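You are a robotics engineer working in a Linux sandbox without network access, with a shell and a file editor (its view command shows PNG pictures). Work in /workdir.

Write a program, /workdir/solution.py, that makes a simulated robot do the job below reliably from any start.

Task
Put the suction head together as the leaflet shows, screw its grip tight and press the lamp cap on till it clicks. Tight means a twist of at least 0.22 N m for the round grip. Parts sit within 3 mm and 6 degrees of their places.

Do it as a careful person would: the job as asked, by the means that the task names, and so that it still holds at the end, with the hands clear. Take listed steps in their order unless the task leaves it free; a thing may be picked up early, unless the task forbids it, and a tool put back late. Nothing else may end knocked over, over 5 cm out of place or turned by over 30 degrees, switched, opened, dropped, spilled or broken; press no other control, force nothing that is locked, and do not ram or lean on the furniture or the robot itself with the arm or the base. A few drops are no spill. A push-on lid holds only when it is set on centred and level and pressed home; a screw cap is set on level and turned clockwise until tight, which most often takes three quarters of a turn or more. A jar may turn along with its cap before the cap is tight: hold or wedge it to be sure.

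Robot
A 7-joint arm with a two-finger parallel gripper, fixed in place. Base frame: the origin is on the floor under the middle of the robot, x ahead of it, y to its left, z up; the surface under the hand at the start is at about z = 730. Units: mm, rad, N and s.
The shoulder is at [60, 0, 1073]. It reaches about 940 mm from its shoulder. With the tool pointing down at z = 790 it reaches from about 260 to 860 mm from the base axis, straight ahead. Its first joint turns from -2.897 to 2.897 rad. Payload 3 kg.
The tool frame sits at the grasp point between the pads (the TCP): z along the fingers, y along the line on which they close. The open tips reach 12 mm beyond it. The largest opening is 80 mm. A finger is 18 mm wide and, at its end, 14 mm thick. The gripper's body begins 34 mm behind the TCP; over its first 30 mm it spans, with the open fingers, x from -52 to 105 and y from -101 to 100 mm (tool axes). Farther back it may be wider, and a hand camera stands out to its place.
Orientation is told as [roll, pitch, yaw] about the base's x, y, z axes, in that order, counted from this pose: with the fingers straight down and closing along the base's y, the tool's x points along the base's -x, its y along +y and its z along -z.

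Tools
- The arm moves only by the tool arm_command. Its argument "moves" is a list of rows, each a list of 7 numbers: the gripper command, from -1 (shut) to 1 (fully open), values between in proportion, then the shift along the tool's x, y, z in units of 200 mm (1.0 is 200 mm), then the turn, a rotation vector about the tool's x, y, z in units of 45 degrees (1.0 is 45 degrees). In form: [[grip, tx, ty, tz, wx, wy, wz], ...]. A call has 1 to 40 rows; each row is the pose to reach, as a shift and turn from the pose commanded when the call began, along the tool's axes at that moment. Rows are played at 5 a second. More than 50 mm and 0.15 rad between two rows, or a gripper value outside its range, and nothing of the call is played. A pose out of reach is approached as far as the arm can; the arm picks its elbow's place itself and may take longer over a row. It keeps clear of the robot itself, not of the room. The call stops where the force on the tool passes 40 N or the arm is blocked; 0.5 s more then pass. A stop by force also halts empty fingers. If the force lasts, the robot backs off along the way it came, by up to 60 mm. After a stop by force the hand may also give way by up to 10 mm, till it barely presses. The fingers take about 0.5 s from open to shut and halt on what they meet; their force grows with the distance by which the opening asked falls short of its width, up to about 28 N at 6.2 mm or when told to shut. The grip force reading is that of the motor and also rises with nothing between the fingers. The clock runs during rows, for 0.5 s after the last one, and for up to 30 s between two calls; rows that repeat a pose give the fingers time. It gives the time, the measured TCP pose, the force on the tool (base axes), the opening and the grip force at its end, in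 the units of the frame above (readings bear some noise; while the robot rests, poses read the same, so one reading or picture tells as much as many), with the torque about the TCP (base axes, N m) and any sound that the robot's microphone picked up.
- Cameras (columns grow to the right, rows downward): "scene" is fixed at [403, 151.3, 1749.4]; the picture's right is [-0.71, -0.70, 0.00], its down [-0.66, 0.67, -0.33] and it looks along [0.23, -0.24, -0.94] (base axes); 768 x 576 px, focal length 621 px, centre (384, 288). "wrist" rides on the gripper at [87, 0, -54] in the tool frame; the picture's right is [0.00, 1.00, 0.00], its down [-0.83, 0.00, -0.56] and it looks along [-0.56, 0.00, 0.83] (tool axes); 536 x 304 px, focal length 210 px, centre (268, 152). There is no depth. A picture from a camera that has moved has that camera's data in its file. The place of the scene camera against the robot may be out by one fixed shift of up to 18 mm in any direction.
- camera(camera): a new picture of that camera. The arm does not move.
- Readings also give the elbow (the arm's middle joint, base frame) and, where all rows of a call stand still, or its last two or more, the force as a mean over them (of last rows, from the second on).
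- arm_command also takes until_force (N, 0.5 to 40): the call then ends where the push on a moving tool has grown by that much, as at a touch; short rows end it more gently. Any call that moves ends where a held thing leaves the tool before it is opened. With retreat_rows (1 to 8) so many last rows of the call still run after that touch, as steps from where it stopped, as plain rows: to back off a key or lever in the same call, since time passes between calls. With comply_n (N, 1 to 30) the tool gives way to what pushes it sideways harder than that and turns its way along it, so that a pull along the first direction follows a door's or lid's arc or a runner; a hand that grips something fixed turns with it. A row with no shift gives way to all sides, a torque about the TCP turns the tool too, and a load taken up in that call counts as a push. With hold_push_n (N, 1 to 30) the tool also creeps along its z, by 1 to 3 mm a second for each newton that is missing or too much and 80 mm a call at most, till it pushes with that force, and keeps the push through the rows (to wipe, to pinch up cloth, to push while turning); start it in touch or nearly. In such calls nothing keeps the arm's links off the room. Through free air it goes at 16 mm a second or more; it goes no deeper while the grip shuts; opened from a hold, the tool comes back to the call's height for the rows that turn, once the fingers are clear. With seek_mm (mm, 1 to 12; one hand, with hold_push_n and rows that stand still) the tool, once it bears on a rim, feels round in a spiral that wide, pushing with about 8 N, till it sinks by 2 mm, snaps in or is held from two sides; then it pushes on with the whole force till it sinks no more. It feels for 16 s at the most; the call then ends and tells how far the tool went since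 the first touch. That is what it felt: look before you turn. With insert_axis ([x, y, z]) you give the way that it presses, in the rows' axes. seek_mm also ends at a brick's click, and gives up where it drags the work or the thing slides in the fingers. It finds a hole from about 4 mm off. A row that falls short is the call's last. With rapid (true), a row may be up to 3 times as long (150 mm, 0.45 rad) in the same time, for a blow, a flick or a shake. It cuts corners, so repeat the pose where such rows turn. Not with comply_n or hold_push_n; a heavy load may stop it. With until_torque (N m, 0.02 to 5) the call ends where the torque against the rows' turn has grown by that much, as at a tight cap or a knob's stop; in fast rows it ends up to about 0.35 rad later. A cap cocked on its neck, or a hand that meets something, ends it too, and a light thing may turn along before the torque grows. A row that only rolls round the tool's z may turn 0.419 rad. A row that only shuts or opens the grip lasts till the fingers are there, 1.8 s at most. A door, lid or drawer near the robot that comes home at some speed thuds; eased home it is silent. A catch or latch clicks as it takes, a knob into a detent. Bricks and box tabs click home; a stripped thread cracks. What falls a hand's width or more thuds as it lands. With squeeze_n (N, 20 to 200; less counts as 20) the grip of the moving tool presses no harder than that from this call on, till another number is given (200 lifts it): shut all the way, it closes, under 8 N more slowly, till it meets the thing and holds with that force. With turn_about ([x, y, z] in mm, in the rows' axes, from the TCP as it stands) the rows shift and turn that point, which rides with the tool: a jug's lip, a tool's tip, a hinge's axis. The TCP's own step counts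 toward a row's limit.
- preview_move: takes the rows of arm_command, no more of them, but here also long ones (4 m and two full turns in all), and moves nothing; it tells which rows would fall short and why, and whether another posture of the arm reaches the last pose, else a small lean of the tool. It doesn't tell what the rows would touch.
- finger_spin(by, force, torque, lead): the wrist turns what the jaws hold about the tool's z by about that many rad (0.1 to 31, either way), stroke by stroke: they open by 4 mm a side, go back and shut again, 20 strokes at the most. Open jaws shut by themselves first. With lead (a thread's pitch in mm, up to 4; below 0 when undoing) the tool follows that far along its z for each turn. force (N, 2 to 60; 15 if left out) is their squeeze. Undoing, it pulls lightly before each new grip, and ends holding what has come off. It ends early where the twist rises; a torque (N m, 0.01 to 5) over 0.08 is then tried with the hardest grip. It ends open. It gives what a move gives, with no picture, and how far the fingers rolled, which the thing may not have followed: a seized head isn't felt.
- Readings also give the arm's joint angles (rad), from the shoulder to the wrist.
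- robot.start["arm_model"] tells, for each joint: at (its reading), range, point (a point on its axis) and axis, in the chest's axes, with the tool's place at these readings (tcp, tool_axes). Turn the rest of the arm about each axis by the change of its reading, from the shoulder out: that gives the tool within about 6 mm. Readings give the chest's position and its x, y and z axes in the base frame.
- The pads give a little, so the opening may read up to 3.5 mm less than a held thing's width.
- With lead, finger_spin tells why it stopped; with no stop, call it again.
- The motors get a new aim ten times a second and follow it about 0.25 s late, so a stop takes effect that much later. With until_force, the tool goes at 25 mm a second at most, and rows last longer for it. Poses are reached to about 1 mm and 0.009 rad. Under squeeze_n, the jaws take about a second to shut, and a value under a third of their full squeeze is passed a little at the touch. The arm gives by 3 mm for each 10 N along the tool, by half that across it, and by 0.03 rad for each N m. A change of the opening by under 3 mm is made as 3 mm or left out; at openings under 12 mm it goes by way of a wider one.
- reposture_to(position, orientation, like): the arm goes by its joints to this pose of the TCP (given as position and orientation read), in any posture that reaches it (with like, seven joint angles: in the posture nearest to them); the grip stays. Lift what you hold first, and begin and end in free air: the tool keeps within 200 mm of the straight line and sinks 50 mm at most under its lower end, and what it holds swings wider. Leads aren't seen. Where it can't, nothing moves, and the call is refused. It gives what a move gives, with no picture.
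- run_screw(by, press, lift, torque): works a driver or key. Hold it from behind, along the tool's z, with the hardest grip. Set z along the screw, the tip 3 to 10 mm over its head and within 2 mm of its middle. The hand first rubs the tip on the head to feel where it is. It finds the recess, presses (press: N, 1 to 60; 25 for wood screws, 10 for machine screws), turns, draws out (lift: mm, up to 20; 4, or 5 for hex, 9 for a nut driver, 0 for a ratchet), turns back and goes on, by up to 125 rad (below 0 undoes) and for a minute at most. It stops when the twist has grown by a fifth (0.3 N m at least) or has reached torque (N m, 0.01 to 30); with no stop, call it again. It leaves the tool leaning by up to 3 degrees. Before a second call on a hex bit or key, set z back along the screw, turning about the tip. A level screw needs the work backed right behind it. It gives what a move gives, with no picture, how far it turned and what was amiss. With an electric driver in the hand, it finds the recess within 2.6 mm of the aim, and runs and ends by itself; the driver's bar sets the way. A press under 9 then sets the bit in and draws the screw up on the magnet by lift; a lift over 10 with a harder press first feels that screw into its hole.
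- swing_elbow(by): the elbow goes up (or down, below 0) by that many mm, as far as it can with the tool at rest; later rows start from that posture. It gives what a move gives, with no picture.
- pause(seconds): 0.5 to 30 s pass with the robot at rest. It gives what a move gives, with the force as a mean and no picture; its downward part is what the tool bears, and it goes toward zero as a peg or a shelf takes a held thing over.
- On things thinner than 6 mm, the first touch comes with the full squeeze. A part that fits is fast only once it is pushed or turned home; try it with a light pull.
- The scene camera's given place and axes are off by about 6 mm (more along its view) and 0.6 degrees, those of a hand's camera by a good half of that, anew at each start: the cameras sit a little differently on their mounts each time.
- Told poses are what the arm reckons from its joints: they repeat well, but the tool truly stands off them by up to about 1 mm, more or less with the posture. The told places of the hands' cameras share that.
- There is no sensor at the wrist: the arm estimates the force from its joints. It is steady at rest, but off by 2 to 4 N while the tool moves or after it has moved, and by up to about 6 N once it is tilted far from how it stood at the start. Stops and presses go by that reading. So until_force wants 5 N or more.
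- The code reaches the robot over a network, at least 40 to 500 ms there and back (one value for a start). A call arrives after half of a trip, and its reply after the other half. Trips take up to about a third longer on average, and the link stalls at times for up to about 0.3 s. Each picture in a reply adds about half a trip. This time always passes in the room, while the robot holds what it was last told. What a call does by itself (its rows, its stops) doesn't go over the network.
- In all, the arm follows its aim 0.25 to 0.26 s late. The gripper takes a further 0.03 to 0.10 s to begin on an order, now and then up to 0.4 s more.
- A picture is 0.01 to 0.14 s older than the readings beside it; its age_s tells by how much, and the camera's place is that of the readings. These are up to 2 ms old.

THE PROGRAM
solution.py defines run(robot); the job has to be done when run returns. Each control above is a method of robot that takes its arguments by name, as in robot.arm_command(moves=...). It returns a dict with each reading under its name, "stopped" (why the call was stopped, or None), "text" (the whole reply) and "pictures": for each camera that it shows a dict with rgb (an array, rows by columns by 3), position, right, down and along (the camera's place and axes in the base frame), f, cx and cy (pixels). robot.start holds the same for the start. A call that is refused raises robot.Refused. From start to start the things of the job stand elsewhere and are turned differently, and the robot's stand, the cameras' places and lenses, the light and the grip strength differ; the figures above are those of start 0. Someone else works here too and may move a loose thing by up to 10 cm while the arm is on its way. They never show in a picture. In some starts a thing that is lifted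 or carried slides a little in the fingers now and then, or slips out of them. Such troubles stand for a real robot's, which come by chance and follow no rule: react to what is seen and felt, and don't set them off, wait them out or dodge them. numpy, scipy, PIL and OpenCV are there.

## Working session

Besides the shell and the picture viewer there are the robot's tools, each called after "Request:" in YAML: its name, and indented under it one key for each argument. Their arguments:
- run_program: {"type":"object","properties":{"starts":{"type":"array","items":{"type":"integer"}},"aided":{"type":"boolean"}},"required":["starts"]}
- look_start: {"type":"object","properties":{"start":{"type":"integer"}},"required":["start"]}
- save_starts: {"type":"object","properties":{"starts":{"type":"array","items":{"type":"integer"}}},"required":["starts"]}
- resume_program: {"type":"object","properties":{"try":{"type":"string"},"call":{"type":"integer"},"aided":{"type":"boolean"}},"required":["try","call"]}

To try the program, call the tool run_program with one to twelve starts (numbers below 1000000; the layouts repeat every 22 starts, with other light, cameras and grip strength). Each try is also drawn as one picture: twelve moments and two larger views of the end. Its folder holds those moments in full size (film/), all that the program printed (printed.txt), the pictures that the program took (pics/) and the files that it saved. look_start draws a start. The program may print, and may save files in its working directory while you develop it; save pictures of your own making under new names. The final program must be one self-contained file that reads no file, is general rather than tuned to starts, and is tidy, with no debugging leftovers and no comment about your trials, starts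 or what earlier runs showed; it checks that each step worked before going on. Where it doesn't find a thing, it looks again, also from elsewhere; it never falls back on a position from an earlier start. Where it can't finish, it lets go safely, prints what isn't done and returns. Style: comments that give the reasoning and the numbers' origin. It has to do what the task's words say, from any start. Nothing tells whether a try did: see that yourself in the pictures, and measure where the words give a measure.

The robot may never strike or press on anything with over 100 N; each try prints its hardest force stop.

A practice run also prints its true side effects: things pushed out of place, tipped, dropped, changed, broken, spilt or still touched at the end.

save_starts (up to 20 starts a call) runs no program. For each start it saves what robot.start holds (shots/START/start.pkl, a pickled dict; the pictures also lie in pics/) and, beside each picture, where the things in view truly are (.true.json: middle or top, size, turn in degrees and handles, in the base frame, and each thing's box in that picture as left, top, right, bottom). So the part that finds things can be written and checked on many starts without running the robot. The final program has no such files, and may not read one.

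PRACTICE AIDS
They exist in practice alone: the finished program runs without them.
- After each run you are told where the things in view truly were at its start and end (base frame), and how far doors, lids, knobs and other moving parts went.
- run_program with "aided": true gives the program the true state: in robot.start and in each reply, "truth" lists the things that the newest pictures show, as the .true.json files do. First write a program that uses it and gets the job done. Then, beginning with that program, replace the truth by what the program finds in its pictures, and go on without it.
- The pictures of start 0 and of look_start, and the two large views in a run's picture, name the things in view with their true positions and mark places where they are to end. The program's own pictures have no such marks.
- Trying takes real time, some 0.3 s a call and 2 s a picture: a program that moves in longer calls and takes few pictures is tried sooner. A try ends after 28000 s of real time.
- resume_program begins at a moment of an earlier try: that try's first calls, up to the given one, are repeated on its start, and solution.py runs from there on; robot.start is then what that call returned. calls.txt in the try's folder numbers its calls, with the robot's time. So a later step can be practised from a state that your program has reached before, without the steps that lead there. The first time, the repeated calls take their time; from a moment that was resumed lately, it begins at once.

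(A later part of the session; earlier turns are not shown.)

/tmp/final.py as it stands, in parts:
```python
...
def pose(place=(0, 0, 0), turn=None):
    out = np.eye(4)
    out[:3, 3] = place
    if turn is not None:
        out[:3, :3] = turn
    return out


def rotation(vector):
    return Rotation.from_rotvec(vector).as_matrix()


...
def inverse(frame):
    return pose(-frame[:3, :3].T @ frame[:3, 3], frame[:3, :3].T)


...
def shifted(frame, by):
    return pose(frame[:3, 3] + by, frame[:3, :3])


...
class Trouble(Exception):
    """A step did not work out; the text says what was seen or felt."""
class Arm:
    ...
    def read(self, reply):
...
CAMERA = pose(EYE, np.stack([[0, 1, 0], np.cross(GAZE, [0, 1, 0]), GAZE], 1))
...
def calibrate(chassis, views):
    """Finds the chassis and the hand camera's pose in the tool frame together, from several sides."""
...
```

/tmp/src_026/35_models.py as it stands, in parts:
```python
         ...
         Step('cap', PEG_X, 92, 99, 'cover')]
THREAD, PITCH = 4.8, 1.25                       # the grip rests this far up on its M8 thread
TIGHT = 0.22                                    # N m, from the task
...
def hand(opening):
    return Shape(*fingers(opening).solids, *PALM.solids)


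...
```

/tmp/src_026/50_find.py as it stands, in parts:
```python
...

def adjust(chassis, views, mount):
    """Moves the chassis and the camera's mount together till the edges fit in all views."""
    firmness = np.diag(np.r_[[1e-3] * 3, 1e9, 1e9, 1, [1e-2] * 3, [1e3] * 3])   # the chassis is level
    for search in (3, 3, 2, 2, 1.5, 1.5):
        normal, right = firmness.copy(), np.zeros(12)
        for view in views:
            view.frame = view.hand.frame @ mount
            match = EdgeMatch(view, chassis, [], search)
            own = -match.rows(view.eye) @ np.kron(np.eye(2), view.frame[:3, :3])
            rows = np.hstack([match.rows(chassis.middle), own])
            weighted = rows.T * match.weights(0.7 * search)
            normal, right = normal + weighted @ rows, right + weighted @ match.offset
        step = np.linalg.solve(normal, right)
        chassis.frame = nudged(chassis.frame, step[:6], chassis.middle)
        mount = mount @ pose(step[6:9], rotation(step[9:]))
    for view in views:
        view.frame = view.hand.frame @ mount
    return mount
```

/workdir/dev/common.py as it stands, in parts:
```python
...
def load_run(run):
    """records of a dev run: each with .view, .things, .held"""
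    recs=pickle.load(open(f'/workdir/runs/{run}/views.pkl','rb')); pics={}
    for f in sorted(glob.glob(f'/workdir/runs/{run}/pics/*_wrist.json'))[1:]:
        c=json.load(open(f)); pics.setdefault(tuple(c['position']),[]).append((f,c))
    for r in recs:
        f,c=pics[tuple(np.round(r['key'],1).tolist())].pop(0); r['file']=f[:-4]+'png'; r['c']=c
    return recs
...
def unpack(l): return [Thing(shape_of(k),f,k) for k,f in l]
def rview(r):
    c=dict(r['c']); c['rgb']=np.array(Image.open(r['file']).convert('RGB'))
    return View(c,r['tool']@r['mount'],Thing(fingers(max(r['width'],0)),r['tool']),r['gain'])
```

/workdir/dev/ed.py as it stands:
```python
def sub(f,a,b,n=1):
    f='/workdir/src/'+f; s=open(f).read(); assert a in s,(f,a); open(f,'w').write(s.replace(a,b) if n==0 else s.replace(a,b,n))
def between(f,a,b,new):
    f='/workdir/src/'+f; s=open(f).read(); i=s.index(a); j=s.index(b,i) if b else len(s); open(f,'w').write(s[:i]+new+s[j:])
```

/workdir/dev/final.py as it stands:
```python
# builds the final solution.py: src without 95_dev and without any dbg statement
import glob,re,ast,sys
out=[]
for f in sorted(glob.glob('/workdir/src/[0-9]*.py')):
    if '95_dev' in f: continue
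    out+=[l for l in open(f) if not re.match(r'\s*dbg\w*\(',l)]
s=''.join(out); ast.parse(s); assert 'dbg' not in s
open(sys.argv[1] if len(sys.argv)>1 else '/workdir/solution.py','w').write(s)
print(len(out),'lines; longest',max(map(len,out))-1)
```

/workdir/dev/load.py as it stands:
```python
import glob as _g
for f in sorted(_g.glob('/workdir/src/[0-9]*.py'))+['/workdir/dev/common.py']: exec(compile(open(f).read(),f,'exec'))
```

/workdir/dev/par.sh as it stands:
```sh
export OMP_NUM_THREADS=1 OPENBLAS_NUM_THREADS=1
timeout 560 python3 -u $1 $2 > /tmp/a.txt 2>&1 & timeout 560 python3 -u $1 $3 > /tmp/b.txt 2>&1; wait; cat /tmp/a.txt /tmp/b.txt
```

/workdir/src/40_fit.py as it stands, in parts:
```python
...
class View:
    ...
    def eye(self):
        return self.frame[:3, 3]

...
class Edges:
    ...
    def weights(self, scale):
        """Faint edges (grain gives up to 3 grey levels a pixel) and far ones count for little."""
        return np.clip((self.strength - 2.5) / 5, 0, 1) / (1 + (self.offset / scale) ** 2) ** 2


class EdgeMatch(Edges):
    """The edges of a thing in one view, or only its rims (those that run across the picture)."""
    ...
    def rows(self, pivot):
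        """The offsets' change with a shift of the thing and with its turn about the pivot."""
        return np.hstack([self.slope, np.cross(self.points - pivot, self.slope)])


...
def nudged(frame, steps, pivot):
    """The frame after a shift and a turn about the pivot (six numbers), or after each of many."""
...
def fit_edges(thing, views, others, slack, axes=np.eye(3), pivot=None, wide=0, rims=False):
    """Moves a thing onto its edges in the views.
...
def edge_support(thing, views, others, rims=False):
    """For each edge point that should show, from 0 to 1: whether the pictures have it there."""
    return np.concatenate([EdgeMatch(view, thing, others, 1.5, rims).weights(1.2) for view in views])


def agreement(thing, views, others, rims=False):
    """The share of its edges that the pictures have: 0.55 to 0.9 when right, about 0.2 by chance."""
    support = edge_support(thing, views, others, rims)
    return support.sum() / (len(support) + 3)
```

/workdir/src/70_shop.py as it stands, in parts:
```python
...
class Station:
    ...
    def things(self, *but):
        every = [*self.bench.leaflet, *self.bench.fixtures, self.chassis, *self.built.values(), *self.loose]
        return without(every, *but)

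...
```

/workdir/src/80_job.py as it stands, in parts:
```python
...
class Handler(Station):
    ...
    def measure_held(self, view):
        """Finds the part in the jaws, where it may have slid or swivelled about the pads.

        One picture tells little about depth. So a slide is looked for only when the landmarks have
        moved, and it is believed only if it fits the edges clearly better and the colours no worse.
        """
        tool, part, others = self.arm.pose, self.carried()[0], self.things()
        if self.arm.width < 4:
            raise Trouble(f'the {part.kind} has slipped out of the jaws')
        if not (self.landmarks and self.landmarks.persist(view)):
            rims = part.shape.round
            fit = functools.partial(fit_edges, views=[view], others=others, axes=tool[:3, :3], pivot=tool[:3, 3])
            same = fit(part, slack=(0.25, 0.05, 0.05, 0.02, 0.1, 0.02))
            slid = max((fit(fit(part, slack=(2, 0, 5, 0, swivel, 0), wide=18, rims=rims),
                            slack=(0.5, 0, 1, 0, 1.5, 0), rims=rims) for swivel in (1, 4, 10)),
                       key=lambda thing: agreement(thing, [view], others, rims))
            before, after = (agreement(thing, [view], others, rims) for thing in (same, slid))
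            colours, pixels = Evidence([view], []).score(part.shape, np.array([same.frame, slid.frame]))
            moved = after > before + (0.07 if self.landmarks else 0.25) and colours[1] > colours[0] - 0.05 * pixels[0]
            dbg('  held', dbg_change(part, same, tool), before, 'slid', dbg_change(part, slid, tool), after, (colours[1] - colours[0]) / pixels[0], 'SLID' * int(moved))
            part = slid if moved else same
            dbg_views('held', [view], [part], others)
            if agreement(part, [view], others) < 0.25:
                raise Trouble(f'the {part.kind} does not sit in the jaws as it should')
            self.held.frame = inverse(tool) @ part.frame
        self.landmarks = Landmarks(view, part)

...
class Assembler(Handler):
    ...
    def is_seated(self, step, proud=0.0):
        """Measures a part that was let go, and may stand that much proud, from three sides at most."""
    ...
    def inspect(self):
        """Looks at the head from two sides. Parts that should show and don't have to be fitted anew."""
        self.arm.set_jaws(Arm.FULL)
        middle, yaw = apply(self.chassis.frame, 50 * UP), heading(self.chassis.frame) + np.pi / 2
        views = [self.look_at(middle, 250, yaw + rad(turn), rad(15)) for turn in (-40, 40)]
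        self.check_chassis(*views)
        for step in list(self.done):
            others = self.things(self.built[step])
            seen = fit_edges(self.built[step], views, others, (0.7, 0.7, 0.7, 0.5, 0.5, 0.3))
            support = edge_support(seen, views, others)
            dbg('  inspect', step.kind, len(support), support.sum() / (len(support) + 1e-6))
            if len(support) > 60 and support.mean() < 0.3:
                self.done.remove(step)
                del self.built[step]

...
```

```bash
cd /workdir; cat > dev/t_cal6.py <<'E'
import sys
exec(open('/workdir/dev/t_cal5.py').read().split('for run in')[0])
for run in sys.argv[1].split(','):
    recs=load_run(run); gain=recs[6]['gain']
    held=[r for p,r in zip(recs,recs[1:]) if r['held'] and not p['held'] and r['width']>4][:14]
    for firm in (None,30,5):
        adjust=old if firm is None else functools.partial(adjust2,firm=firm)
        views=[rview(dict(r,gain=gain)) for r in recs[:6]]
        ch=[t for t in unpack(recs[0]['things']) if t.kind=='chassis'][0]
        mount=calibrate(ch,views); rows=[]
        for r in held:
            v=rview(dict(r,mount=mount)); p=unpack(r['held'])[0]; o=unpack(r['things']); T=r['tool']
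            s=p
            for _ in range(2): s=fit_edges(s,[v],o,(1.5,1.5,1.5,.1,.5,.1),T[:3,:3],T[:3,3],wide=5)
            rows.append([*(inverse(T)@s.frame-inverse(T)@p.frame)[:3,3],agreement(s,[v],o)])
        print(run,firm,(inverse(CAMERA)@mount)[:3,3].round(1),np.median(rows,0).round(2),np.std(rows,0).round(2))
E
sh dev/par.sh dev/t_cal6.py 026_start79,026_start85,026_start82,025_start74 026_start93,026_start67,025_start69,026_start109
```

```text
026_start79 None [-1.1 -0.9  3.4] [ 0.6  -0.85 -0.95  0.69] [0.4  0.18 0.56 0.13]
026_start79 30 [-0.3 -0.7  5.1] [-0.37 -0.16  0.4   0.71] [0.45 0.17 0.58 0.13]
026_start79 5 [-0.  -1.   5.1] [-0.21  0.13  0.48  0.71] [0.49 0.17 0.58 0.12]
026_start85 None [-1.1 -1.7 -2. ] [-0.14  0.27 -0.11  0.6 ] [0.54 0.19 0.47 0.21]
026_start85 30 [-1.1 -2.1 -2. ] [-0.01  0.25 -0.06  0.61] [0.56 0.19 0.49 0.21]
026_start85 5 [-1.  -2.5 -2.1] [ 0.22  0.28 -0.03  0.61] [0.58 0.19 0.49 0.21]
026_start82 None [ 1.   0.6 -2.4] [-0.08  0.02 -0.38  0.78] [0.34 0.16 0.51 0.08]
026_start82 30 [ 0.9  1.1 -2.9] [-0.16 -0.13 -0.96  0.78] [0.32 0.15 0.49 0.08]
026_start82 5 [ 0.8  1.5 -3.1] [-0.22 -0.18 -1.24  0.77] [0.28 0.16 0.45 0.08]
025_start74 None [-1.9  2.6 -7.7] [-0.23 -0.41 -0.15  0.77] [0.23 0.13 0.34 0.07]
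025_start74 30 [-1.5  2.6 -7.9] [-0.23 -0.19 -0.27  0.77] [0.25 0.13 0.32 0.07]
025_start74 5 [-1.4  2.7 -8. ] [-0.23 -0.12 -0.39  0.77] [0.25 0.13 0.32 0.07]
026_start93 None [ 2.3 -5.5  1.7] [ 0.02 -0.24 -0.27  0.72] [0.3  0.13 0.36 0.09]
026_start93 30 [ 2.9 -6.1  2.4] [-0.04  0.18  0.53  0.7 ] [0.31 0.14 0.36 0.09]
026_start93 5 [ 2.9 -6.6  2.6] [0.11 0.27 0.83 0.7 ] [0.31 0.15 0.36 0.09]
026_start67 None [ 1.3 -1.4  1.6] [-0.11 -0.29 -0.3   0.67] [0.32 0.19 0.36 0.1 ]
026_start67 30 [ 1.8 -1.7  1.6] [ 0.02  0.02 -0.18  0.69] [0.29 0.17 0.35 0.1 ]
026_start67 5 [ 1.9 -2.   1.6] [ 0.17  0.12 -0.08  0.69] [0.28 0.16 0.35 0.1 ]
025_start69 None [-0.3  2.6  0.8] [ 0.11 -0.32 -0.22  0.72] [0.42 0.19 0.41 0.1 ]
025_start69 30 [-0.2  2.3  0.6] [ 0.27 -0.22 -0.27  0.73] [0.44 0.19 0.4  0.1 ]
025_start69 5 [-0.1  2.1  0.6] [ 0.42 -0.2  -0.27  0.74] [0.46 0.19 0.4  0.1 ]
026_start109 None [-0.9  2.7  0.1] [ 0.15 -0.   -0.18  0.77] [0.55 0.13 0.38 0.09]
026_start109 30 [-0.8  2.7 -0. ] [ 0.19  0.02 -0.35  0.76] [0.55 0.13 0.38 0.09]
026_start109 5 [-0.8  2.8 -0.2] [ 0.19  0.01 -0.5   0.76] [0.54 0.13 0.38 0.09]
```

```bash
cd /workdir; for r in runs/0[12]*; do [ -f $r/log.txt ] && awk -v r=${r#runs/} '$2=="inspect" && $4>60 && $5<0.45 {print r,$0}' $r/log.txt; done; grep -h TROUBLE runs/02[3-6]*/log.txt | cut -d' ' -f3- | sort | uniq -c | sort -rn
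```

```text
026_start80 1396   inspect panel 141 0.19
026_start80 1396   inspect panel 145 0.43
026_start80 1503   inspect panel 138 0.30
026_start80 1503   inspect cover 844 0.21
026_start80 1720   inspect cup 113 0.30
026_start80 1720   inspect filter 110 0.24
026_start80 1720   inspect impeller 239 0.42
026_start80 1720   inspect bar 454 0.37
026_start80 1720   inspect panel 160 0.24
026_start80 2426   inspect cup 168 0.25
026_start80 2426   inspect impeller 235 0.41
026_start80 2426   inspect bar 459 0.35
026_start80 2574   inspect impeller 237 0.43
026_start80 2574   inspect bar 460 0.36
026_start80 2722   inspect impeller 234 0.42
026_start80 2722   inspect bar 460 0.36
026_start80 2872   inspect impeller 235 0.39
026_start80 2872   inspect bar 458 0.37
026_start80 3067   inspect impeller 238 0.39
026_start80 3067   inspect bar 464 0.34
026_start80 3137   inspect impeller 243 0.40
026_start80 3137   inspect bar 432 0.31
026_start80 3361   inspect bar 451 0.27
      6 cell no cell is to be found
      4 cell stopped in row 4: the held thing left the tool; the commanded pose is 
      3 motor the motor does not sit in the jaws as it should
      3 motor stopped in row 4: the held thing left the tool; the commanded pose is 
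      3 cup the cup cannot be reached
      3 cup no cup is to be found
      3 cell stopped in row 4: the force on the tool passed its limit at 40 N (the 
      2 panel the arm fell short
      2 panel stopped in row 7: the held thing left the tool; the commanded pose is 
      2 panel stopped in row 4: the held thing left the tool; the commanded pose is 
      2 mount something is in the way of setting the mount down
      2 cell stopped in row 5: the held thing left the tool; the commanded pose is 
      1 panel the panel does not go in
      1 panel stopped in row 6: the held thing left the tool; the commanded pose is 
      1 panel something is in the way of setting the panel down
      1 mount the mount does not go in
      1 mount stopped in row 7: the held thing left the tool; the commanded pose is 
      1 motor stopped in row 5: the held thing left the tool; the commanded pose is 
      1 motor stopped in row 17: the held thing left the tool; the commanded pose is
      1 motor stopped in row 14: the held thing left the tool; the commanded pose is
      1 motor stopped in row 13: the held thing left the tool; the commanded pose is
      1 motor stopped in row 11: the held thing left the tool; the commanded pose is
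      1 grip the grip does not go in
      1 filter the filter does not go in
      1 filter stopped in row 17: the held thing left the tool; the commanded pose is
      1 filter no filter is to be found
      1 cover stopped in row 6: the held thing left the tool; the commanded pose is 
      1 cell stopped in row 8: the force on the tool passed its limit at 40 N (the 
      1 cell stopped in row 7: the held thing left the tool; the commanded pose is 
      1 cell stopped in row 24: the held thing left the tool; the commanded pose is
      1 cell stopped in row 19: the held thing left the tool; the commanded pose is
      1 cell stopped in row 19: the force on the tool passed its limit at 40 N (the
      1 cell stopped in row 10: the force on the tool passed its limit at 40 N (the
      1 cap the cap does not sit in the jaws as it should
```

```bash
cd /workdir; cat > /tmp/e1.py <<'E'
exec(open('/workdir/dev/ed.py').read())
between('50_find.py','def adjust(chassis',None,'''def adjust(chassis, views, mount):
    """Moves the chassis and the camera's mount together till the edges fit in all views.

    The tool truly stands up to 1 mm off its told pose, so each view may also shift a little.
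    """
    errors = np.zeros((len(views), 3))
    # How firmly each unknown is held: the chassis's shift and turn (it is level), the mount's
    # shift and turn, and the views' errors.
    firmness = np.r_[[1e-3] * 3, 1e9, 1e9, 1, [1e-2] * 3, [1e3] * 3, [30] * errors.size]
    for search in (3, 3, 3, 2, 2, 1.5, 1.5):
        normal, right = np.diag(firmness), -firmness * np.r_[np.zeros(12), errors.ravel()]
        for view, error, which in zip(views, errors, np.eye(len(views))):
            view.frame = shifted(view.hand.frame @ mount, error)
            match = EdgeMatch(view, chassis, [], search)
            own = -match.rows(view.eye) @ np.kron(np.eye(2), view.frame[:3, :3])
            rows = np.hstack([match.rows(chassis.middle), own, np.kron(which, -match.slope)])
            weighted = rows.T * match.weights(0.7 * search)
            normal, right = normal + weighted @ rows, right + weighted @ match.offset
        step = np.linalg.solve(normal, right)
        chassis.frame = nudged(chassis.frame, step[:6], chassis.middle)
        mount = mount @ pose(step[6:9], rotation(step[9:12]))
        errors += step[12:].reshape(-1, 3)
    for view, error in zip(views, errors):
        view.frame = shifted(view.hand.frame @ mount, error)
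    return mount
''')
sub('80_job.py','''        for step in list(self.done):
            others = self.things(self.built[step])''','''        kinds = [step.kind for step in self.done]
        for step in [step for step in self.done if SHUT_IN_BY.get(step.kind) not in kinds]:
            others = self.things(self.built[step])''')
sub('80_job.py','''            if len(support) > 60 and support.mean() < 0.3:''','''            if len(support) > 60 and support.mean() < 0.3 and not self.is_seated(step):''')
sub('35_models.py','''THREAD, PITCH =''','''# The part that, once it is on, keeps an earlier one from coming out.
SHUT_IN_BY = dict(mount='motor', cup='filter', motor='impeller', filter='cover', impeller='cover',
                  cell='bar', bar='cover', panel='cover', cover='grip')
THREAD, PITCH =''')
E
python3 /tmp/e1.py; for r in 026_start85 026_start109 025_start73 026_start78; do echo $r; grep -B7 -A4 -E "does not sit|does not go" runs/$r/log.txt | grep -v -E " call | find " | cut -c1-150; done; ls runs/026_start85/o*motor* runs/026_start109/o*cap*
```

```text
026_start85
209  grasp motor@[760.8,274.9,765.4]/0 pitch 0 at [0.0,0.0,40.5] w 30 48 yaw 85 tilt 0 gap 4.64 strain 0.66
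226   before grip [-0.17,0.14,-0.2] 0.53
233   width 29.20 30 27.00 [-0.9,0.2,0.2]
234   held [0.0,0.0,0.0]r[0.0,0.0,0.0] 0.00 slid [0.0,0.0,0.0]r[0.0,0.0,0.0] 0.00 0.00 
234 TROUBLE motor the motor does not sit in the jaws as it should
234 STEP motor -41.00 shaken
237  put down motor@[580.0,270.1,764.9]/0 yaw 60.00 tilt 0.17
244   touched down 4.13
026_start109
1264 STEP cap 75.00 
1281  grasp cap@[481.3,-269.7,738.0]/90 pitch 75 at [-8.7,0.0,11.8] w 16 34 yaw -11 tilt 15 gap 6.03 strain 0.94
1298   before grip [0.13,0.22,0.06] 0.72
1304   width 15.00 16 20.10 [0.1,0.2,1.9]
1306   held [-0.15,0.0,-0.01]r[-0.0,-0.0,-0.0] 0.15 slid [-1.68,0.0,-1.47]r[0.0,-2.6,0.0] 0.70 -0.17 
1306 TROUBLE cap the cap does not sit in the jaws as it should
1306 STEP cap 75.00 shaken
1310  put down cap@[600.2,259.9,746.9]/25 yaw 60.00 tilt 49.99
1320   touched down 3.53
025_start73
026_start78
runs/026_start109/o117_review_cap.jpg
runs/026_start109/o118_review_cap.jpg
runs/026_start109/o119_above_cap.jpg
runs/026_start109/o120_held_cap.jpg
runs/026_start109/o121_review_cap.jpg
runs/026_start109/o122_review_cap.jpg
runs/026_start109/o123_above_cap.jpg
runs/026_start109/o124_held_cap.jpg
runs/026_start109/o125_hover_cap.jpg
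runs/026_start109/o126_hover_cap.jpg
runs/026_start109/o127_seated_cap.jpg
runs/026_start85/o015_review_motor.jpg
runs/026_start85/o016_review_motor.jpg
runs/026_start85/o017_above_motor.jpg
runs/026_start85/o018_held_motor.jpg
runs/026_start85/o019_review_motor.jpg
runs/026_start85/o020_review_motor.jpg
runs/026_start85/o021_above_motor.jpg
runs/026_start85/o022_held_motor.jpg
runs/026_start85/o023_hover_motor.jpg
runs/026_start85/o024_hover_motor.jpg
runs/026_start85/o025_seated_motor.jpg
```

```bash
cd /workdir; python3 - <<'E'
import cv2,numpy as np,glob
fs=[glob.glob(f'runs/026_start85/o{n:03d}*')[0] for n in (17,18,22)]+[glob.glob(f'runs/026_start109/o{n:03d}*')[0] for n in (119,120,124)]
ims=[cv2.imread(f)[0:420,236:836] for f in fs]
cv2.imwrite('pics/v.png',np.vstack([np.hstack(ims[:3]),np.hstack(ims[3:])]))
E
grep -A12 "244   touched" runs/026_start85/log.txt | grep -v inspect| cut -c1-140; awk '$1>244 && $1<380' runs/026_start85/log.txt | grep -E "held|marks|lowered|seated" | cut -c1-140
```

```text
244   touched down 4.13
259   chassis [-0.35,-0.26,0.04]r[0.0,-0.0,0.1] 0.77
259   chassis [-0.11,-0.55,-0.02]r[-0.0,0.0,-0.0] 0.80
259 STEP motor -41.00 
259   call 169
271   find  motor@[579.8,269.9,764.8]/0 1603.40 0.54
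271   find aloft motor@[579.8,269.9,764.8]/1 1502.59 0.54
271  grasp motor@[579.8,269.9,764.8]/0 pitch 8 at [0.0,0.0,40.5] w 30 48 yaw 61 tilt 8 gap 15 strain 0.33
284   before grip [-0.28,0.06,-0.15] 0.50
290   width 29.00 30 26.80 [-0.9,0.2,0.0]
291   held [0.23,0.05,0.01]r[-0.0,-0.0,-0.0] 0.44 slid [-1.41,0.0,0.6]r[-0.0,-1.3,0.0] 0.52 0.01 
291   held [0.23,0.05,0.01]r[-0.0,-0.0,-0.0] 0.44 slid [-1.41,0.0,0.6]r[-0.0,-1.3,0.0] 0.52 0.01 
295    marks 0.89 [0.92,0.86,0.92,0.86] 46
299    marks 0.98 [1.0,0.96,1.0,0.96] 51
302    marks 0.97 [0.98,0.97,0.98,0.97] 75
305   lowered left 0.23 off [0.39,0.12] [0.6,0.6,-0.1] 
309   seated [0.15,0.32,0.13] 0.48 0.78
335   held [-0.27,0.13,-0.02]r[-0.0,-0.0,0.0] 0.79 slid [-0.16,0.0,-0.2]r[-0.0,-0.1,-0.0] 0.75 0.02 
338    marks 0.96 [1.0,0.9,1.0,0.9] 151
342    marks 0.99 [0.98,1.0,0.98,1.0] 149
346    marks 0.95 [0.92,0.98,0.92,0.98] 151
352   lowered left 0.15 off [-0.17,-0.08] [1.1,1.8,0.6] 
356   seated [0.21,0.42,0.25] 0.34 0.83
```

View /workdir/pics/v.png

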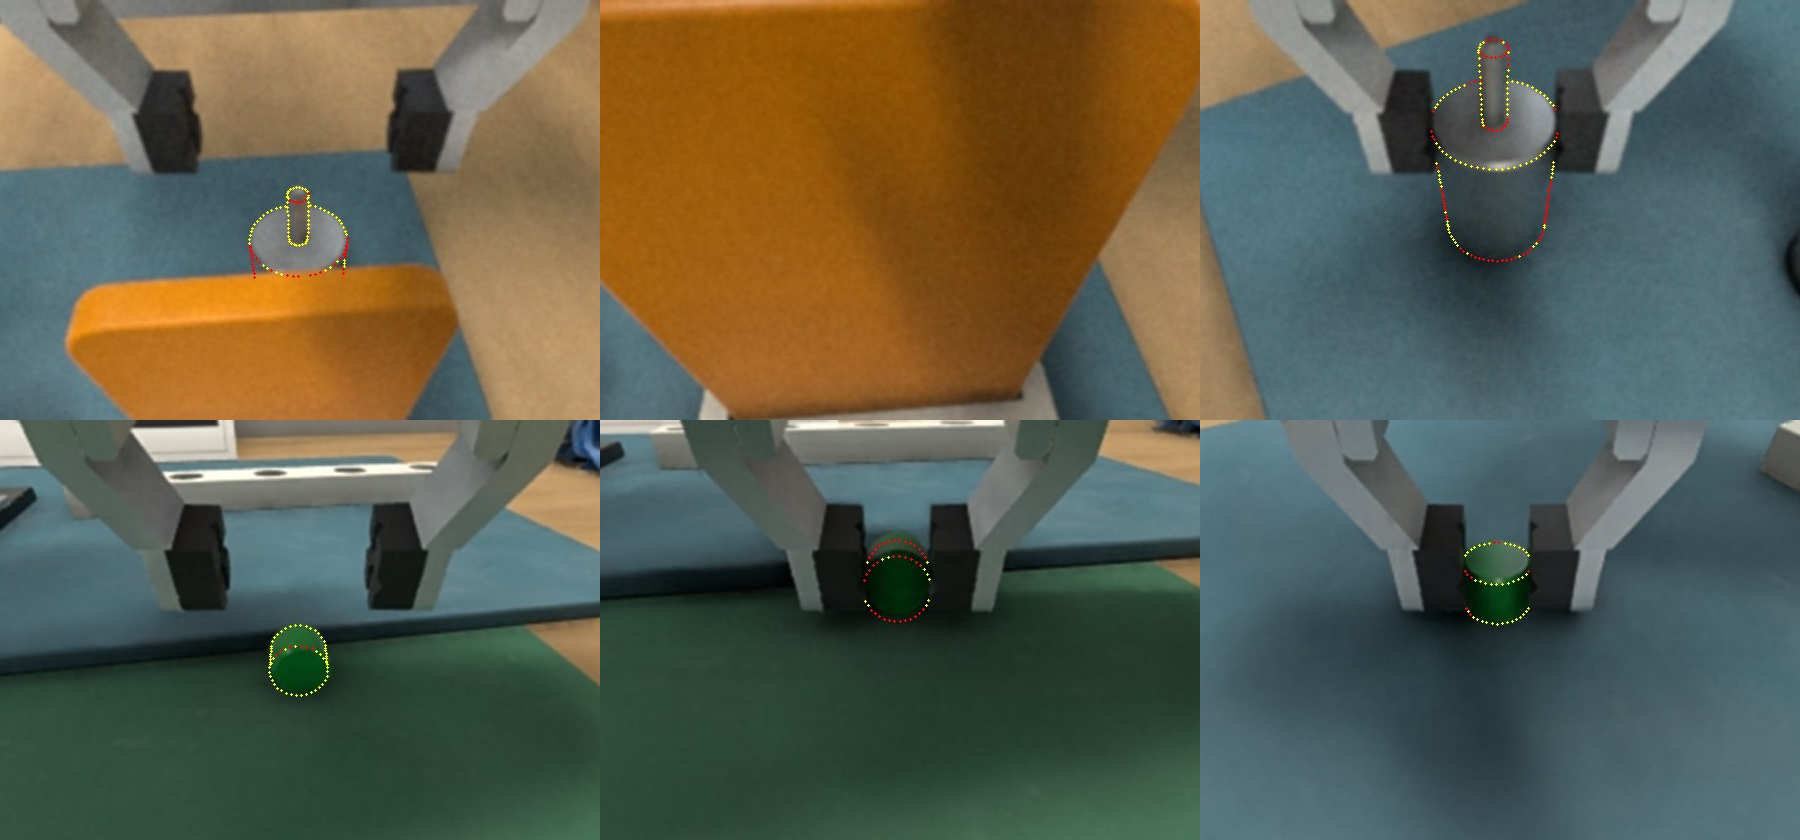

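```bash
cd /workdir; for r in runs/02[3-6]*; do [ -f $r/log.txt ] && grep -H -A3 "SLID" $r/log.txt | grep -E "SLID|lowered|TROUBLE" | sed 's/runs.//; s/.log.txt//' | cut -c1-150; done | head -60
```

```text
023_start46:230   held [0.2,-0.02,0.01]r[0.0,0.1,0.0] 0.32 slid [-1.39,0.0,2.59]r[0.0,-0.3,-0.0] 0.74 0.05 SLID
023_start56:572   held [-0.16,0.0,-0.01]r[0.0,0.0,0.0] 0.41 slid [-2.94,0.0,4.01]r[-0.0,-5.9,0.0] 0.75 0.06 SLID
023_start58:321   held [-0.04,0.06,0.0]r[-0.0,-0.0,-0.0] 0.17 slid [-0.16,0.0,2.47]r[0.0,-0.2,-0.0] 0.73 0.29 SLID
023_start58:1134   held [0.26,0.0,0.02]r[0.0,-0.0,0.0] 0.32 slid [-0.34,0.0,4.32]r[0.0,-0.1,-0.0] 0.68 0.05 SLID
023_start59:567   held [-0.47,-0.04,-0.02]r[0.0,-0.0,0.0] 0.42 slid [-0.07,0.0,-0.83]r[0.0,0.3,0.0] 0.70 -0.04 SLID
023_start60:1212   held [-0.41,0.0,-0.02]r[0.0,-0.0,0.0] 0.28 slid [1.15,0.0,-1.9]r[-0.0,0.2,0.0] 0.54 0.11 SLID
023_start62:814   held [-0.04,-0.04,-0.01]r[0.0,-0.0,-0.0] 0.37 slid [-0.66,0.0,1.07]r[0.0,-4.4,-0.0] 0.69 0.00 SLID
023_start63:537   held [0.47,0.04,0.03]r[-0.0,-0.0,0.0] 0.52 slid [0.39,0.0,-0.21]r[-0.0,-1.2,-0.0] 0.62 0.00 SLID
023_start64:854   held [0.61,-0.0,0.01]r[0.0,0.0,-0.0] 0.42 slid [2.13,0.0,-1.23]r[0.0,-0.5,-0.0] 0.72 0.01 SLID
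023_start65:463   held [-0.62,0.03,-0.04]r[-0.0,-0.0,-0.0] 0.46 slid [-4.99,0.0,0.81]r[-0.0,-3.3,0.0] 0.62 -0.01 SLID
023_start65:496   held [-0.05,0.0,0.01]r[0.0,0.0,-0.0] 0.35 slid [2.07,0.0,0.08]r[0.0,2.8,0.0] 0.64 -0.01 SLID
024_start56:2089   held [0.0,-0.01,-0.0]r[-0.0,0.0,-0.0] 0.31 slid [-48.95,-0.0,38.12]r[0.0,-37.5,0.0] 0.51 0.07 SLID
025_start66:485   held [-0.33,0.02,-0.01]r[-0.0,0.0,-0.0] 0.46 slid [-1.84,0.0,2.01]r[0.0,-1.9,0.0] 0.77 0.04 SLID
025_start69:871   held [0.44,-0.04,0.05]r[0.0,-0.0,0.0] 0.61 slid [-0.22,-0.0,1.72]r[0.0,-0.3,0.0] 0.77 -0.01 SLID
025_start73:311   held [0.21,0.05,0.01]r[-0.0,0.0,-0.0] 0.08 slid [-0.15,0.0,4.24]r[-0.0,1.0,0.0] 0.73 0.22 SLID
025_start73:339   held [-0.18,0.02,-0.01]r[-0.0,-0.0,-0.0] 0.31 slid [2.92,-0.0,2.83]r[0.0,4.2,0.0] 0.69 0.21 SLID
025_start73:370   held [-0.07,0.01,-0.01]r[0.0,-0.0,0.0] 0.29 slid [11.25,-0.0,-2.97]r[-0.0,9.3,-0.0] 0.68 0.03 SLID
025_start76:996   held [0.21,-0.0,-0.01]r[0.0,-0.0,-0.0] 0.21 slid [-4.24,0.0,-0.05]r[0.0,-3.8,-0.0] 0.64 0.07 SLID
026_start68:232   held [0.25,0.02,0.01]r[-0.0,0.1,-0.0] 0.28 slid [-0.97,-0.0,2.91]r[-0.0,0.3,0.0] 0.78 0.07 SLID
026_start68:1138   held [-0.33,-0.06,0.0]r[0.0,-0.1,0.0] 0.76 slid [-0.24,0.0,-0.08]r[0.0,0.4,0.0] 0.85 -0.01 SLID
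026_start79:176   held [0.02,-0.0,0.0]r[-0.0,0.0,-0.0] 0.09 slid [13.8,-0.0,-11.74]r[0.0,17.8,-0.0] 0.25 0.09 SLID
026_start80:736   held [-0.01,-0.01,-0.01]r[0.0,0.0,-0.0] 0.45 slid [0.4,-0.0,-0.26]r[-0.0,-2.3,-0.0] 0.70 -0.01 SLID
026_start80:1464   held [0.89,0.02,0.03]r[-0.0,0.1,-0.0] 0.26 slid [-42.94,0.0,-6.64]r[-0.0,-32.6,-0.0] 0.55 0.35 SLID
026_start81:1164   held [0.23,-0.03,-0.0]r[-0.0,-0.0,-0.0] 0.25 slid [0.29,-0.0,3.68]r[-0.0,0.2,-0.0] 0.64 0.05 SLID
026_start83:257   held [0.3,0.07,0.04]r[-0.0,0.0,-0.0] 0.37 slid [-0.58,-0.0,0.69]r[-0.0,-1.2,-0.0] 0.69 0.03 SLID
026_start85:775   held [-0.14,0.09,-0.02]r[-0.0,0.0,0.0] 0.39 slid [-0.54,-0.0,0.24]r[0.0,-2.5,-0.0] 0.68 0.01 SLID
026_start86:1178   held [0.02,0.0,-0.0]r[-0.0,0.0,-0.0] 0.13 slid [3.91,-0.0,-7.92]r[-0.0,20.9,0.0] 0.67 0.43 SLID
```

```bash
cd /workdir; cat > /tmp/e1.py <<'E'
exec(open('/workdir/dev/ed.py').read())
sub('80_job.py','''            raise Trouble(f'the {part.kind} has slipped out of the jaws')
''','''            raise Trouble(f'the {part.kind} has slipped out of the jaws')
        if len(edge_support(part, [view], others)) < 20:    # something stands before the camera
            return
''')
sub('80_job.py','''            if agreement(part, [view], others) < 0.25:''','''            if agreement(part, [view], others) < (0.4 if moved else 0.25):''')
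E
python3 /tmp/e1.py; cat src/25_colours.py src/60_plan.py
```

```text
# ----------------------------------------------------------------------------------------------
# Colours. Pictures are first scaled so that the board reads BOARD_RGB, which takes out the
# camera's cast. A colour is then one or more spans of ln(G/R), ln(B/G) and ln(brightness).
# ----------------------------------------------------------------------------------------------

BOARD_RGB = np.array([62.0, 84.0, 90.0])
ANY = (-9, 9)
NEUTRAL = (-0.09, 0.14), (-0.15, 0.1)
COLOURS = dict(
    white=[(*NEUTRAL, (3.7, 9))],
    grey=[(*NEUTRAL, (3.8, 9))],
    dark=[(*NEUTRAL, (0, 4.35))],
    ribs=[(*NEUTRAL, (0, 4.7))],
    metal=[(*NEUTRAL, ANY)],
    red=[((-9, -0.42), (-0.28, 0.2), ANY)],
    blue=[((0.25, 9), (0.19, 9), ANY)],
    yellow=[((-0.26, 0.1), (-9, -0.52), ANY)],
    orange=[((-0.8, -0.28), (-9, -0.5), ANY)],
    # Glossy parts also mirror the wood under them, and they go pale in the lamp's glare.
    green=[((0.53, 9), (-9, -0.1), ANY), ((0.1, 9), (-9, -0.31), ANY), ((0.1, 9), (-9, -0.06), (4.7, 9))],
    copper=[((-0.8, -0.32), (-0.8, -0.2), ANY), ((-0.8, -0.1), (-0.9, -0.4), (5.0, 9))],
    board=[((0.16, 0.42), (-0.06, 0.18), ANY)],
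    table=[((-0.3, -0.08), (-0.46, -0.2), ANY), ((0.3, 0.55), (-0.34, -0.14), ANY)])    # wood, mat
COLOUR = {name: index for index, name in enumerate(COLOURS)}
GREYS = slice(0, 5)
SOFTNESS = 0.05, 0.05, 0.2                      # about twice the grain of each measure


def colour_scores(image):
    """For each colour and pixel: from 1, well inside the colour's spans, to -1, well outside."""
    image = np.maximum(image, 0) + 5            # the 5 calms the grain of dark pixels
    logs = np.log(image)
    measures = logs[..., 1] - logs[..., 0], logs[..., 2] - logs[..., 1], np.log(image.mean(-1))

    def depth_in(spans):
        return np.min([np.minimum(m - low, high - m) / soft
                       for m, (low, high), soft in zip(measures, spans, SOFTNESS)], 0)

    scores = np.array([np.max([depth_in(spans) for spans in choices], 0)
                       for choices in COLOURS.values()], np.float32).clip(-1, 1)
    scores[COLOUR['metal']] = scores[COLOUR['metal']].clip(-0.3, 1)     # it mirrors anything
    return scores


# ----------------------------------------------------------------------------------------------
# Planning: where the hand can take a part and set it down without touching anything else
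# ----------------------------------------------------------------------------------------------

Grasp = collections.namedtuple('Grasp', 'cost in_part width')     # the tool's pose in the part's frame
ELBOW_ROOM = 280.0                              # things this near a part may be in the arm's way
RELEASE = 9.0                                   # the jaws open by this much to let go


class Room:
    """Everything that is in the hand's way."""

    def __init__(self, bench, things):
        self.bench = bench
        points = np.vstack([bench.rim, *[apply(thing.frame, thing.shape.crust) for thing in things]])
        self.points = points[np.argsort(points[:, 2])]
        self.heights = self.points[:, 2].copy()

    def gap(self, tool, opening):
        """The least distance from the hand to a thing, up to 15; above the board 1 mm counts as 5."""
        shape = hand(round(opening))
        corners = apply(tool, shape.corners)
        corner = corners[corners[:, 2] < BOARD_Z + 5]
        floors = np.where(self.bench.beyond_board(corner) < 2, 0, TABLE_Z - BOARD_Z)
        gap = min(15, 5 * (corner[:, 2] - floors - self.bench.frame[2, 3]).min(initial=3))
        # The points are sorted by height, and those well under the hand need no test.
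        local = apply(inverse(tool), self.points[np.searchsorted(self.heights, corners[:, 2].min() - 15):])
        x, y, z = local.T.copy()
        for solids in shape.solids[:8], shape.solids[8:12], shape.solids[12:]:
            low, high = np.min([s.low for s in solids], 0) - gap, np.max([s.high for s in solids], 0) + gap
            near = local[(x > low[0]) & (x < high[0]) & (y > low[1]) & (y < high[1]) & (z > low[2]) & (z < high[2])]
            if len(near) and gap > 0:
                gap = min(gap, *(solid.distance(near).min() for solid in solids))
        if gap > 0 and tool[2, 2] > -0.95:      # an upright hand holds the wrist high
            wrist = Thing(WRIST, wrist_pose(tool))
            high = self.points[np.searchsorted(self.heights, wrist.bottom - 25):]
            # The elbow's place is only roughly known, and so is the wrist's: 10 mm allow for that.
            gap = min(gap, wrist.distance(high).min(initial=wrist.bottom - BOARD_Z) - 10)
        return gap


def in_the_way(tool, width, things):
    """Those of the things that come too near the wrist, or the hand as it opens round that width."""
    limbs = (Thing(hand(min(width + RELEASE, Arm.FULL)), tool), 4), (Thing(WRIST, wrist_pose(tool)), 14)
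    return [thing for thing in things
            if any(limb.distance(apply(thing.frame, thing.shape.crust)).min() < least for limb, least in limbs)]


def awkwardness(tool):
    """A cost for the hand's attitude: upright, with the joints far from their limits, is best."""
    tip, yaw = split_turn(tool)
    twist = abs(yaw - azimuth(tool[:3, 3]) - rad(30))
    return 3 * norm(tip) + 8 * abs(tool[2, 1]) + 0.3 * twist + 15 * max(0, strain(tool) - 0.8)


@functools.lru_cache(maxsize=None)
def ways_to_hold(hold, pitch):
    """A list of (cost, place on the hold's line, where on the pad that place lies)."""
    low, high = hold.span
    line, out = np.arange(low, high, 0.5), []
    best = high - 7 if hold.axes[1] == 'z' else 0           # the top of a part, or else its middle
    lengthwise = abs(np.sin(pitch)) < 0.45
    spots = [(x, 0, 0) for x in (0, -5, 5)] if lengthwise else [(0, 0, z) for z in (0, 4, 7, 9, 10.5, 13, 15, 16.5)]
    for spot, place in itertools.product(spots, np.arange(high + 4.5, low - 5, -max(2, (high - low) / 30))):
        x, z = spot[0] + (line - place) * np.sin(pitch), spot[2] - (line - place) * np.cos(pitch)
        touch = 0.5 * ((np.abs(x) < PAD_HALF) & (z > PAD_BACK) & (z < PAD_TIP)).sum()
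        if touch >= 5:                                      # a shorter line of touch lets it swivel
            out.append((50 / touch + abs(best - place) / 15 + abs(spot[0]), place, spot))
    return out


def grasps(part):
    """Yields the grasps of a part as it stands or lies, with the hand at most 52 degrees off upright."""
    up = part.frame[2, :3]
    # Any turn will do for a round part; the first has the jaws level.
    turns = np.arctan2(up[1], up[0]) + rad(np.arange(0, 360, 15)) if part.shape.round else (0, np.pi)
    for hold, turn, pitch in itertools.product(HOLDS[part.kind], turns, rad(np.arange(-180, 180, 7.5))):
        y, z = (np.eye(3)['xyz'.index(name)] for name in hold.axes)
        axes = np.stack([cross(y, z), y, z], 1)
        axes = about(2, turn) @ axes if part.shape.round else axes @ about(2, turn)
        tool = axes @ tool_turn(0, pitch)
        if up @ tool[:, 2] < -np.cos(rad(53)) and abs(up @ tool[:, 1]) < np.sin(rad(26)):
            extra = 3 * angle_between(tool[:, 2], -UP) + 4 * (hold is not HOLDS[part.kind][0])
            highest = max(end * up @ axes[:, 2] for end in hold.span)
            for cost, place, spot in ways_to_hold(hold, pitch):
                if place * up @ axes[:, 2] > highest - 22:  # farther down, the palm is only more in the way
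                    yield Grasp(cost + extra, pose(hold.through + place * axes[:, 2] - tool @ spot, tool), hold.width)


def spins(kind):
    """The turns about its own axis that leave a part as good as it was."""
    count = 24 if SHAPES[kind].round else 1 if kind == 'cover' else 2
    return [pose(turn=about(2, 2 * np.pi * k / count)) for k in range(count)]


def set_downs(kind, place, in_part, width, room):
    """The clear poses of the tool that put a held part at a place, as (cost, tool), best first."""
    tools = [tool for tool in (place @ spin @ in_part for spin in spins(kind)) if within_reach(tool)]
    gaps = [room.gap(tool, width + RELEASE) for tool in tools]
    rated = [(awkwardness(tool) + 4 / gap, tool) for tool, gap in zip(tools, gaps) if gap > 1.4]
    return sorted(rated, key=lambda item: item[0])


def turns_to_go(shape, up):
    """How often a part with this direction up has to be turned over till it stands upright.

    The hand can turn it by a quarter at a time, and only about the line of closing. So a bar that
    lies on its side has to be stood on its end first, just as one that is upside down.
    """
    return 2 if abs(up[1]) > 0.7 and not shape.round else round(angle_between(up, UP) / rad(90))


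def tipping_angle(shape, up):
    """How far a shape that rests with this direction up can be leaned, any way, and still fall back."""
    corners = (shape.corners - shape.middle) @ rotation(swing(up, UP)).T
    height = -corners[:, 2].min()
    foot = corners[corners[:, 2] < 3 - height]
    return np.arctan2(min((foot @ about(2, rad(turn))[0]).max() for turn in range(0, 360, 45)), height)


@functools.lru_cache(maxsize=None)
def landing(shape, up):
    """For a part let go with this direction up: its turns to go and its share of the tipping angle."""
    up = unit(np.array(up))
    rest = shape.resting_up(up)
    return turns_to_go(shape, rest), angle_between(up, rest) / max(tipping_angle(shape, rest), 1e-6)


def rest_tilts(held):
    """The hand's tilts at which a held part can be left on the board, as (turns to go, cost, tilt).

    A part that is let go leaning by about half its tipping angle falls back on its foot, which
    spares the hand a tilt that would bring its camera down on the board.
    """
    # A panel tips at 5 degrees, so the steps are counted from where the part's sides are plumb.
    side = min(held.frame[:3, :3].T, key=lambda axis: abs(axis[1]))
    tilts = rad(np.arange(-50, 50, 2.5) + np.degrees(np.arctan2(side[0], -side[2])) % 2.5)
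    ups = np.stack([np.sin(tilts), 0 * tilts, -np.cos(tilts)], 1)       # in the tool frame
    part, tips, palm = ((corners @ ups.T).min(0) for corners in
                        (apply(held.frame, held.shape.corners), fingers(0).corners, PALM.corners))
    clear = (tips > part + 0.9) & (palm > part + 5)
    landings = [landing(held.shape, tuple(up)) for up in (ups[clear] @ held.frame[:3, :3]).round(2).tolist()]
    return sorted((turns, 8 * share + 3 * abs(tilt), tilt)
                  for (turns, share), tilt in zip(landings, tilts[clear]) if share < 0.55)


def free_spots(room, shunned):
    """Places on the board that are in easy reach, the most open first; those near the shunned last."""
    grid = [[u, v, 0] for u in range(-380, 381, 20) for v in range(-100, 141, 20)]
    spots = apply(room.bench.frame, grid)
    clearances = cKDTree(room.points[:, :2]).query(spots[:, :2])[0]
    costs = np.abs(norm((spots - SHOULDER)[:, :2], axis=1) - 520) / 6 - np.minimum(clearances, 110)
    costs += sum(100 * (norm(spots - part.middle, axis=1) < ELBOW_ROOM) for part in shunned)
    out = []
    for n in np.argsort(costs):
        if clearances[n] > 35 and all(norm(spots[n] - other) > 70 for other in out):
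            out.append(spots[n])
    return out


def best_grasps(part, room, onward):
    """Yields (grasp, opening) for clear grasps in reach, best first.

    onward gives the cost of setting the part down from a grasp, or None if that can't be done.
    Costs only grow as the slower tests are made, so a heap gives the best one early.
    """
    own = Room(room.bench, [part])
    heap = [(grasp.cost, n, 0, grasp, 0) for n, grasp in enumerate(grasps(part))]
    heapq.heapify(heap)
    while heap:
        cost, n, tests, grasp, opening = heapq.heappop(heap)
        tool, extra = part.frame @ grasp.in_part, None
        if tests == 0:
            extra = awkwardness(tool) if within_reach(tool) else None
        elif tests == 1:
            extra = onward(grasp)
        elif tests == 2:
            for spare in (18, 9):               # a narrow opening fits between close neighbours
                opening = min(grasp.width + spare, Arm.FULL)
                gap = min(room.gap(tool, opening), 3 * own.gap(tool, opening))
                if gap > 0.5 + spare / 6:
                    extra = 12 / gap - 12 / 15 + (18 - spare) / 18
                    break
        else:
            yield grasp, opening
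        if extra is not None:
            heapq.heappush(heap, (cost + extra, n, tests + 1, grasp, opening))


def drags(part, room):
    """Yields first and last poses of the shut tips to draw a part into the open, best first."""
    points, normals, _, _ = part.shape.skin(6)
    points = apply(part.frame, points[normals @ part.frame[2, :3] > 0.8])
    points = points[np.argsort(norm(points - part.middle, axis=1))[::len(points) // 5 + 1]]
    flat, options = cKDTree(room.points[room.heights > part.bottom + 20, :2]), []
    for way, length in itertools.product(rad(np.arange(0, 360, 20)), (30, 60)):
        shift = length * about(2, way)[:, 0]
        gaps = [part.at(shifted(part.frame, k * shift + 2 * UP)).distance(room.points).min()
                for k in np.arange(0, 1.1, 0.1)]
        end = part.middle + shift
        if min(gaps) > min(gaps[0], 3) - 0.5 and gaps[-1] > 3:
            far = max(norm((end - SHOULDER)[:2]) - 650, 0)
            options.append((far - min(flat.query(end[:2])[0], 130), shift))
    for (_, shift), point in itertools.product(sorted(options, key=lambda option: option[0]), points):
        tools = [pose(turn=tool_turn(rad(yaw), rad(tilt))) for yaw in range(0, 360, 15) for tilt in (0, -20, -40)]
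        # The lowest edge of the tips bears on the point.
        tools = [shifted(tool, point - apply(tool, [PAD_HALF * np.sign(-tool[2, 0].round(2)), 0, PAD_TIP]))
                 for tool in tools]
        for tool in sorted(tools, key=awkwardness):
            path = [shifted(tool, k * shift) for k in (0, 0.33, 0.67, 1)]
            if all(within_reach(stop) and room.gap(stop, 0) > 3 for stop in path):
                yield path[0], path[-1]
```

```bash
cd /workdir; python3 dev/final.py /tmp/final.py; awk 'length>110 {print FILENAME":"FNR": "$0}' src/[1-8]*.py | grep -v "dbg" | cut -c1-190; python3 - <<'E'
import ast,collections
s=open('/tmp/final.py').read(); t=ast.parse(s)
names=collections.Counter(n.id for n in ast.walk(t) if isinstance(n,ast.Name) and isinstance(n.ctx,ast.Load))
attrs=collections.Counter(n.attr for n in ast.walk(t) if isinstance(n,ast.Attribute) and isinstance(n.ctx,ast.Load))
for n in ast.walk(t):
    if isinstance(n,(ast.FunctionDef,ast.ClassDef)) and not names[n.name] and not attrs[n.name] and not n.name.startswith('__'): print('unused def',n.name)
    if isinstance(n,ast.Attribute) and isinstance(n.ctx,ast.Store) and not attrs[n.attr]: print('unused attr',n.attr)
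    if isinstance(n,ast.FunctionDef):
        st={x.id for x in ast.walk(n) if isinstance(x,ast.Name) and isinstance(x.ctx,ast.Store)}|{a.arg for a in n.args.args}
        ld={x.id for x in ast.walk(n) if isinstance(x,ast.Name) and isinstance(x.ctx,ast.Load)}
        for u in st-ld-{'_','self'}: print('unused local',n.name,u)
for n in t.body:
    if isinstance(n,ast.Assign):
        for x in ast.walk(n.targets[0]):
            if isinstance(x,ast.Name) and not names[x.id]: print('unused global',x.id)
    if isinstance(n,(ast.Import,ast.ImportFrom)):
        for a in n.names:
            if not names[a.asname or a.name]: print('unused import',a.name)
E
```

```text
2111 lines; longest 121
src/10_base.py:156:     return np.array([azimuth(centre), angle_between(span, UP) - corner_angle(UPPER_ARM, norm(span), FOREARM) - 0.255,
src/10_base.py:169:     return max((2.2 - elbow) / 1.5, abs(roll) / rad(100), (rad(50) - bend) / rad(38), abs(twist + rad(45)) / rad(158))
src/20_arm.py:142:         steps = [(self.pose, like) for like in np.linspace(self.joints, upright, int(abs(self.joints[1]) / 0.35 + 1.7))]
src/30_shapes.py:159:         rims = [points for solid in self.solids for points, _ in solid.edges(solid.low + 99 * UP, 3 + self.reach // 120)]
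src/40_fit.py:120:         shares = [kept[group].mean() for group in (upper, ~upper, upper & rims, ~upper & rims) if group.sum() > 5]
src/50_find.py:96:         slides = np.array([self.frame @ pose([u, 210, TABLE_Z - BOARD_Z]) @ place for u in range(-200, 300, 4)])
src/50_find.py:155:     sides = [about(1, rad(tip)) for tip in tips] + [about(0, rad(tip)) for tip in tips[1:-1] if not shape.round]
src/50_find.py:159:         frames = np.vstack([guesses(shape, colour, side, evidence, bench, aloft) for colour in KIT[kind][1].split()])
src/50_find.py:187:             total += side * (facing / norm(to_eye)) ** 2 * np.clip(0.65 - inner / max(outer, 0.2), -0.35, 0.35)
src/50_find.py:210:     ways = sorted((rated(way, free if aloft else (2, 2, 0.5, 0, 0, 4)) for way in ways), key=lambda way: -way[0])
src/60_plan.py:33:             near = local[(x > low[0]) & (x < high[0]) & (y > low[1]) & (y < high[1]) & (z > low[2]) & (z < high[2])]
src/60_plan.py:48:             if any(limb.distance(apply(thing.frame, thing.shape.crust)).min() < least for limb, least in limbs)]
src/60_plan.py:65:     spots = [(x, 0, 0) for x in (0, -5, 5)] if lengthwise else [(0, 0, z) for z in (0, 4, 7, 9, 10.5, 13, 15, 16.5)]
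src/60_plan.py:89:                     yield Grasp(cost + extra, pose(hold.through + place * axes[:, 2] - tool @ spot, tool), hold.width)
src/60_plan.py:207:         tools = [pose(turn=tool_turn(rad(yaw), rad(tilt))) for yaw in range(0, 360, 15) for tilt in (0, -20, -40)]
src/70_shop.py:125:             views = [self.look_at(apply(frame, [0, *aim]), distance + 20 * attempt, yaw + rad(turn), rad(tilt))
src/70_shop.py:227:         shoved = max((fit_edges(head.at(head.frame @ pose([x, 0, 0])), views, rest, (7, 7, 0.4, 0, 0, 2), wide=16)
src/80_job.py:71:             fit = functools.partial(fit_edges, views=[view], others=others, axes=tool[:3, :3], pivot=tool[:3, 3])
src/80_job.py:78:             moved = after > before + (0.07 if self.landmarks else 0.25) and colours[1] > colours[0] - 0.05 * pixels[0]
src/80_job.py:198:                 seatings = self.seatings(step, grasp.in_part, grasp.width, room) if step.kind == part.kind else []
src/80_job.py:246:         elif self.pick(step, self.locate(blockers[0].kind, len(self.tried), blockers[0].middle), [*waiting, part]):
src/80_job.py:255:                 for _, tool, short in self.seatings(step, inverse(self.held.frame), self.arm.width, self.room())[:6]:
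src/80_job.py:321:             self.arm.go(shifted(self.arm.aim, (step.mouth - step.home + 17 - self.height_left(step)) * UP), step=10)
unused def run
unused local edges eye
unused attr force
```

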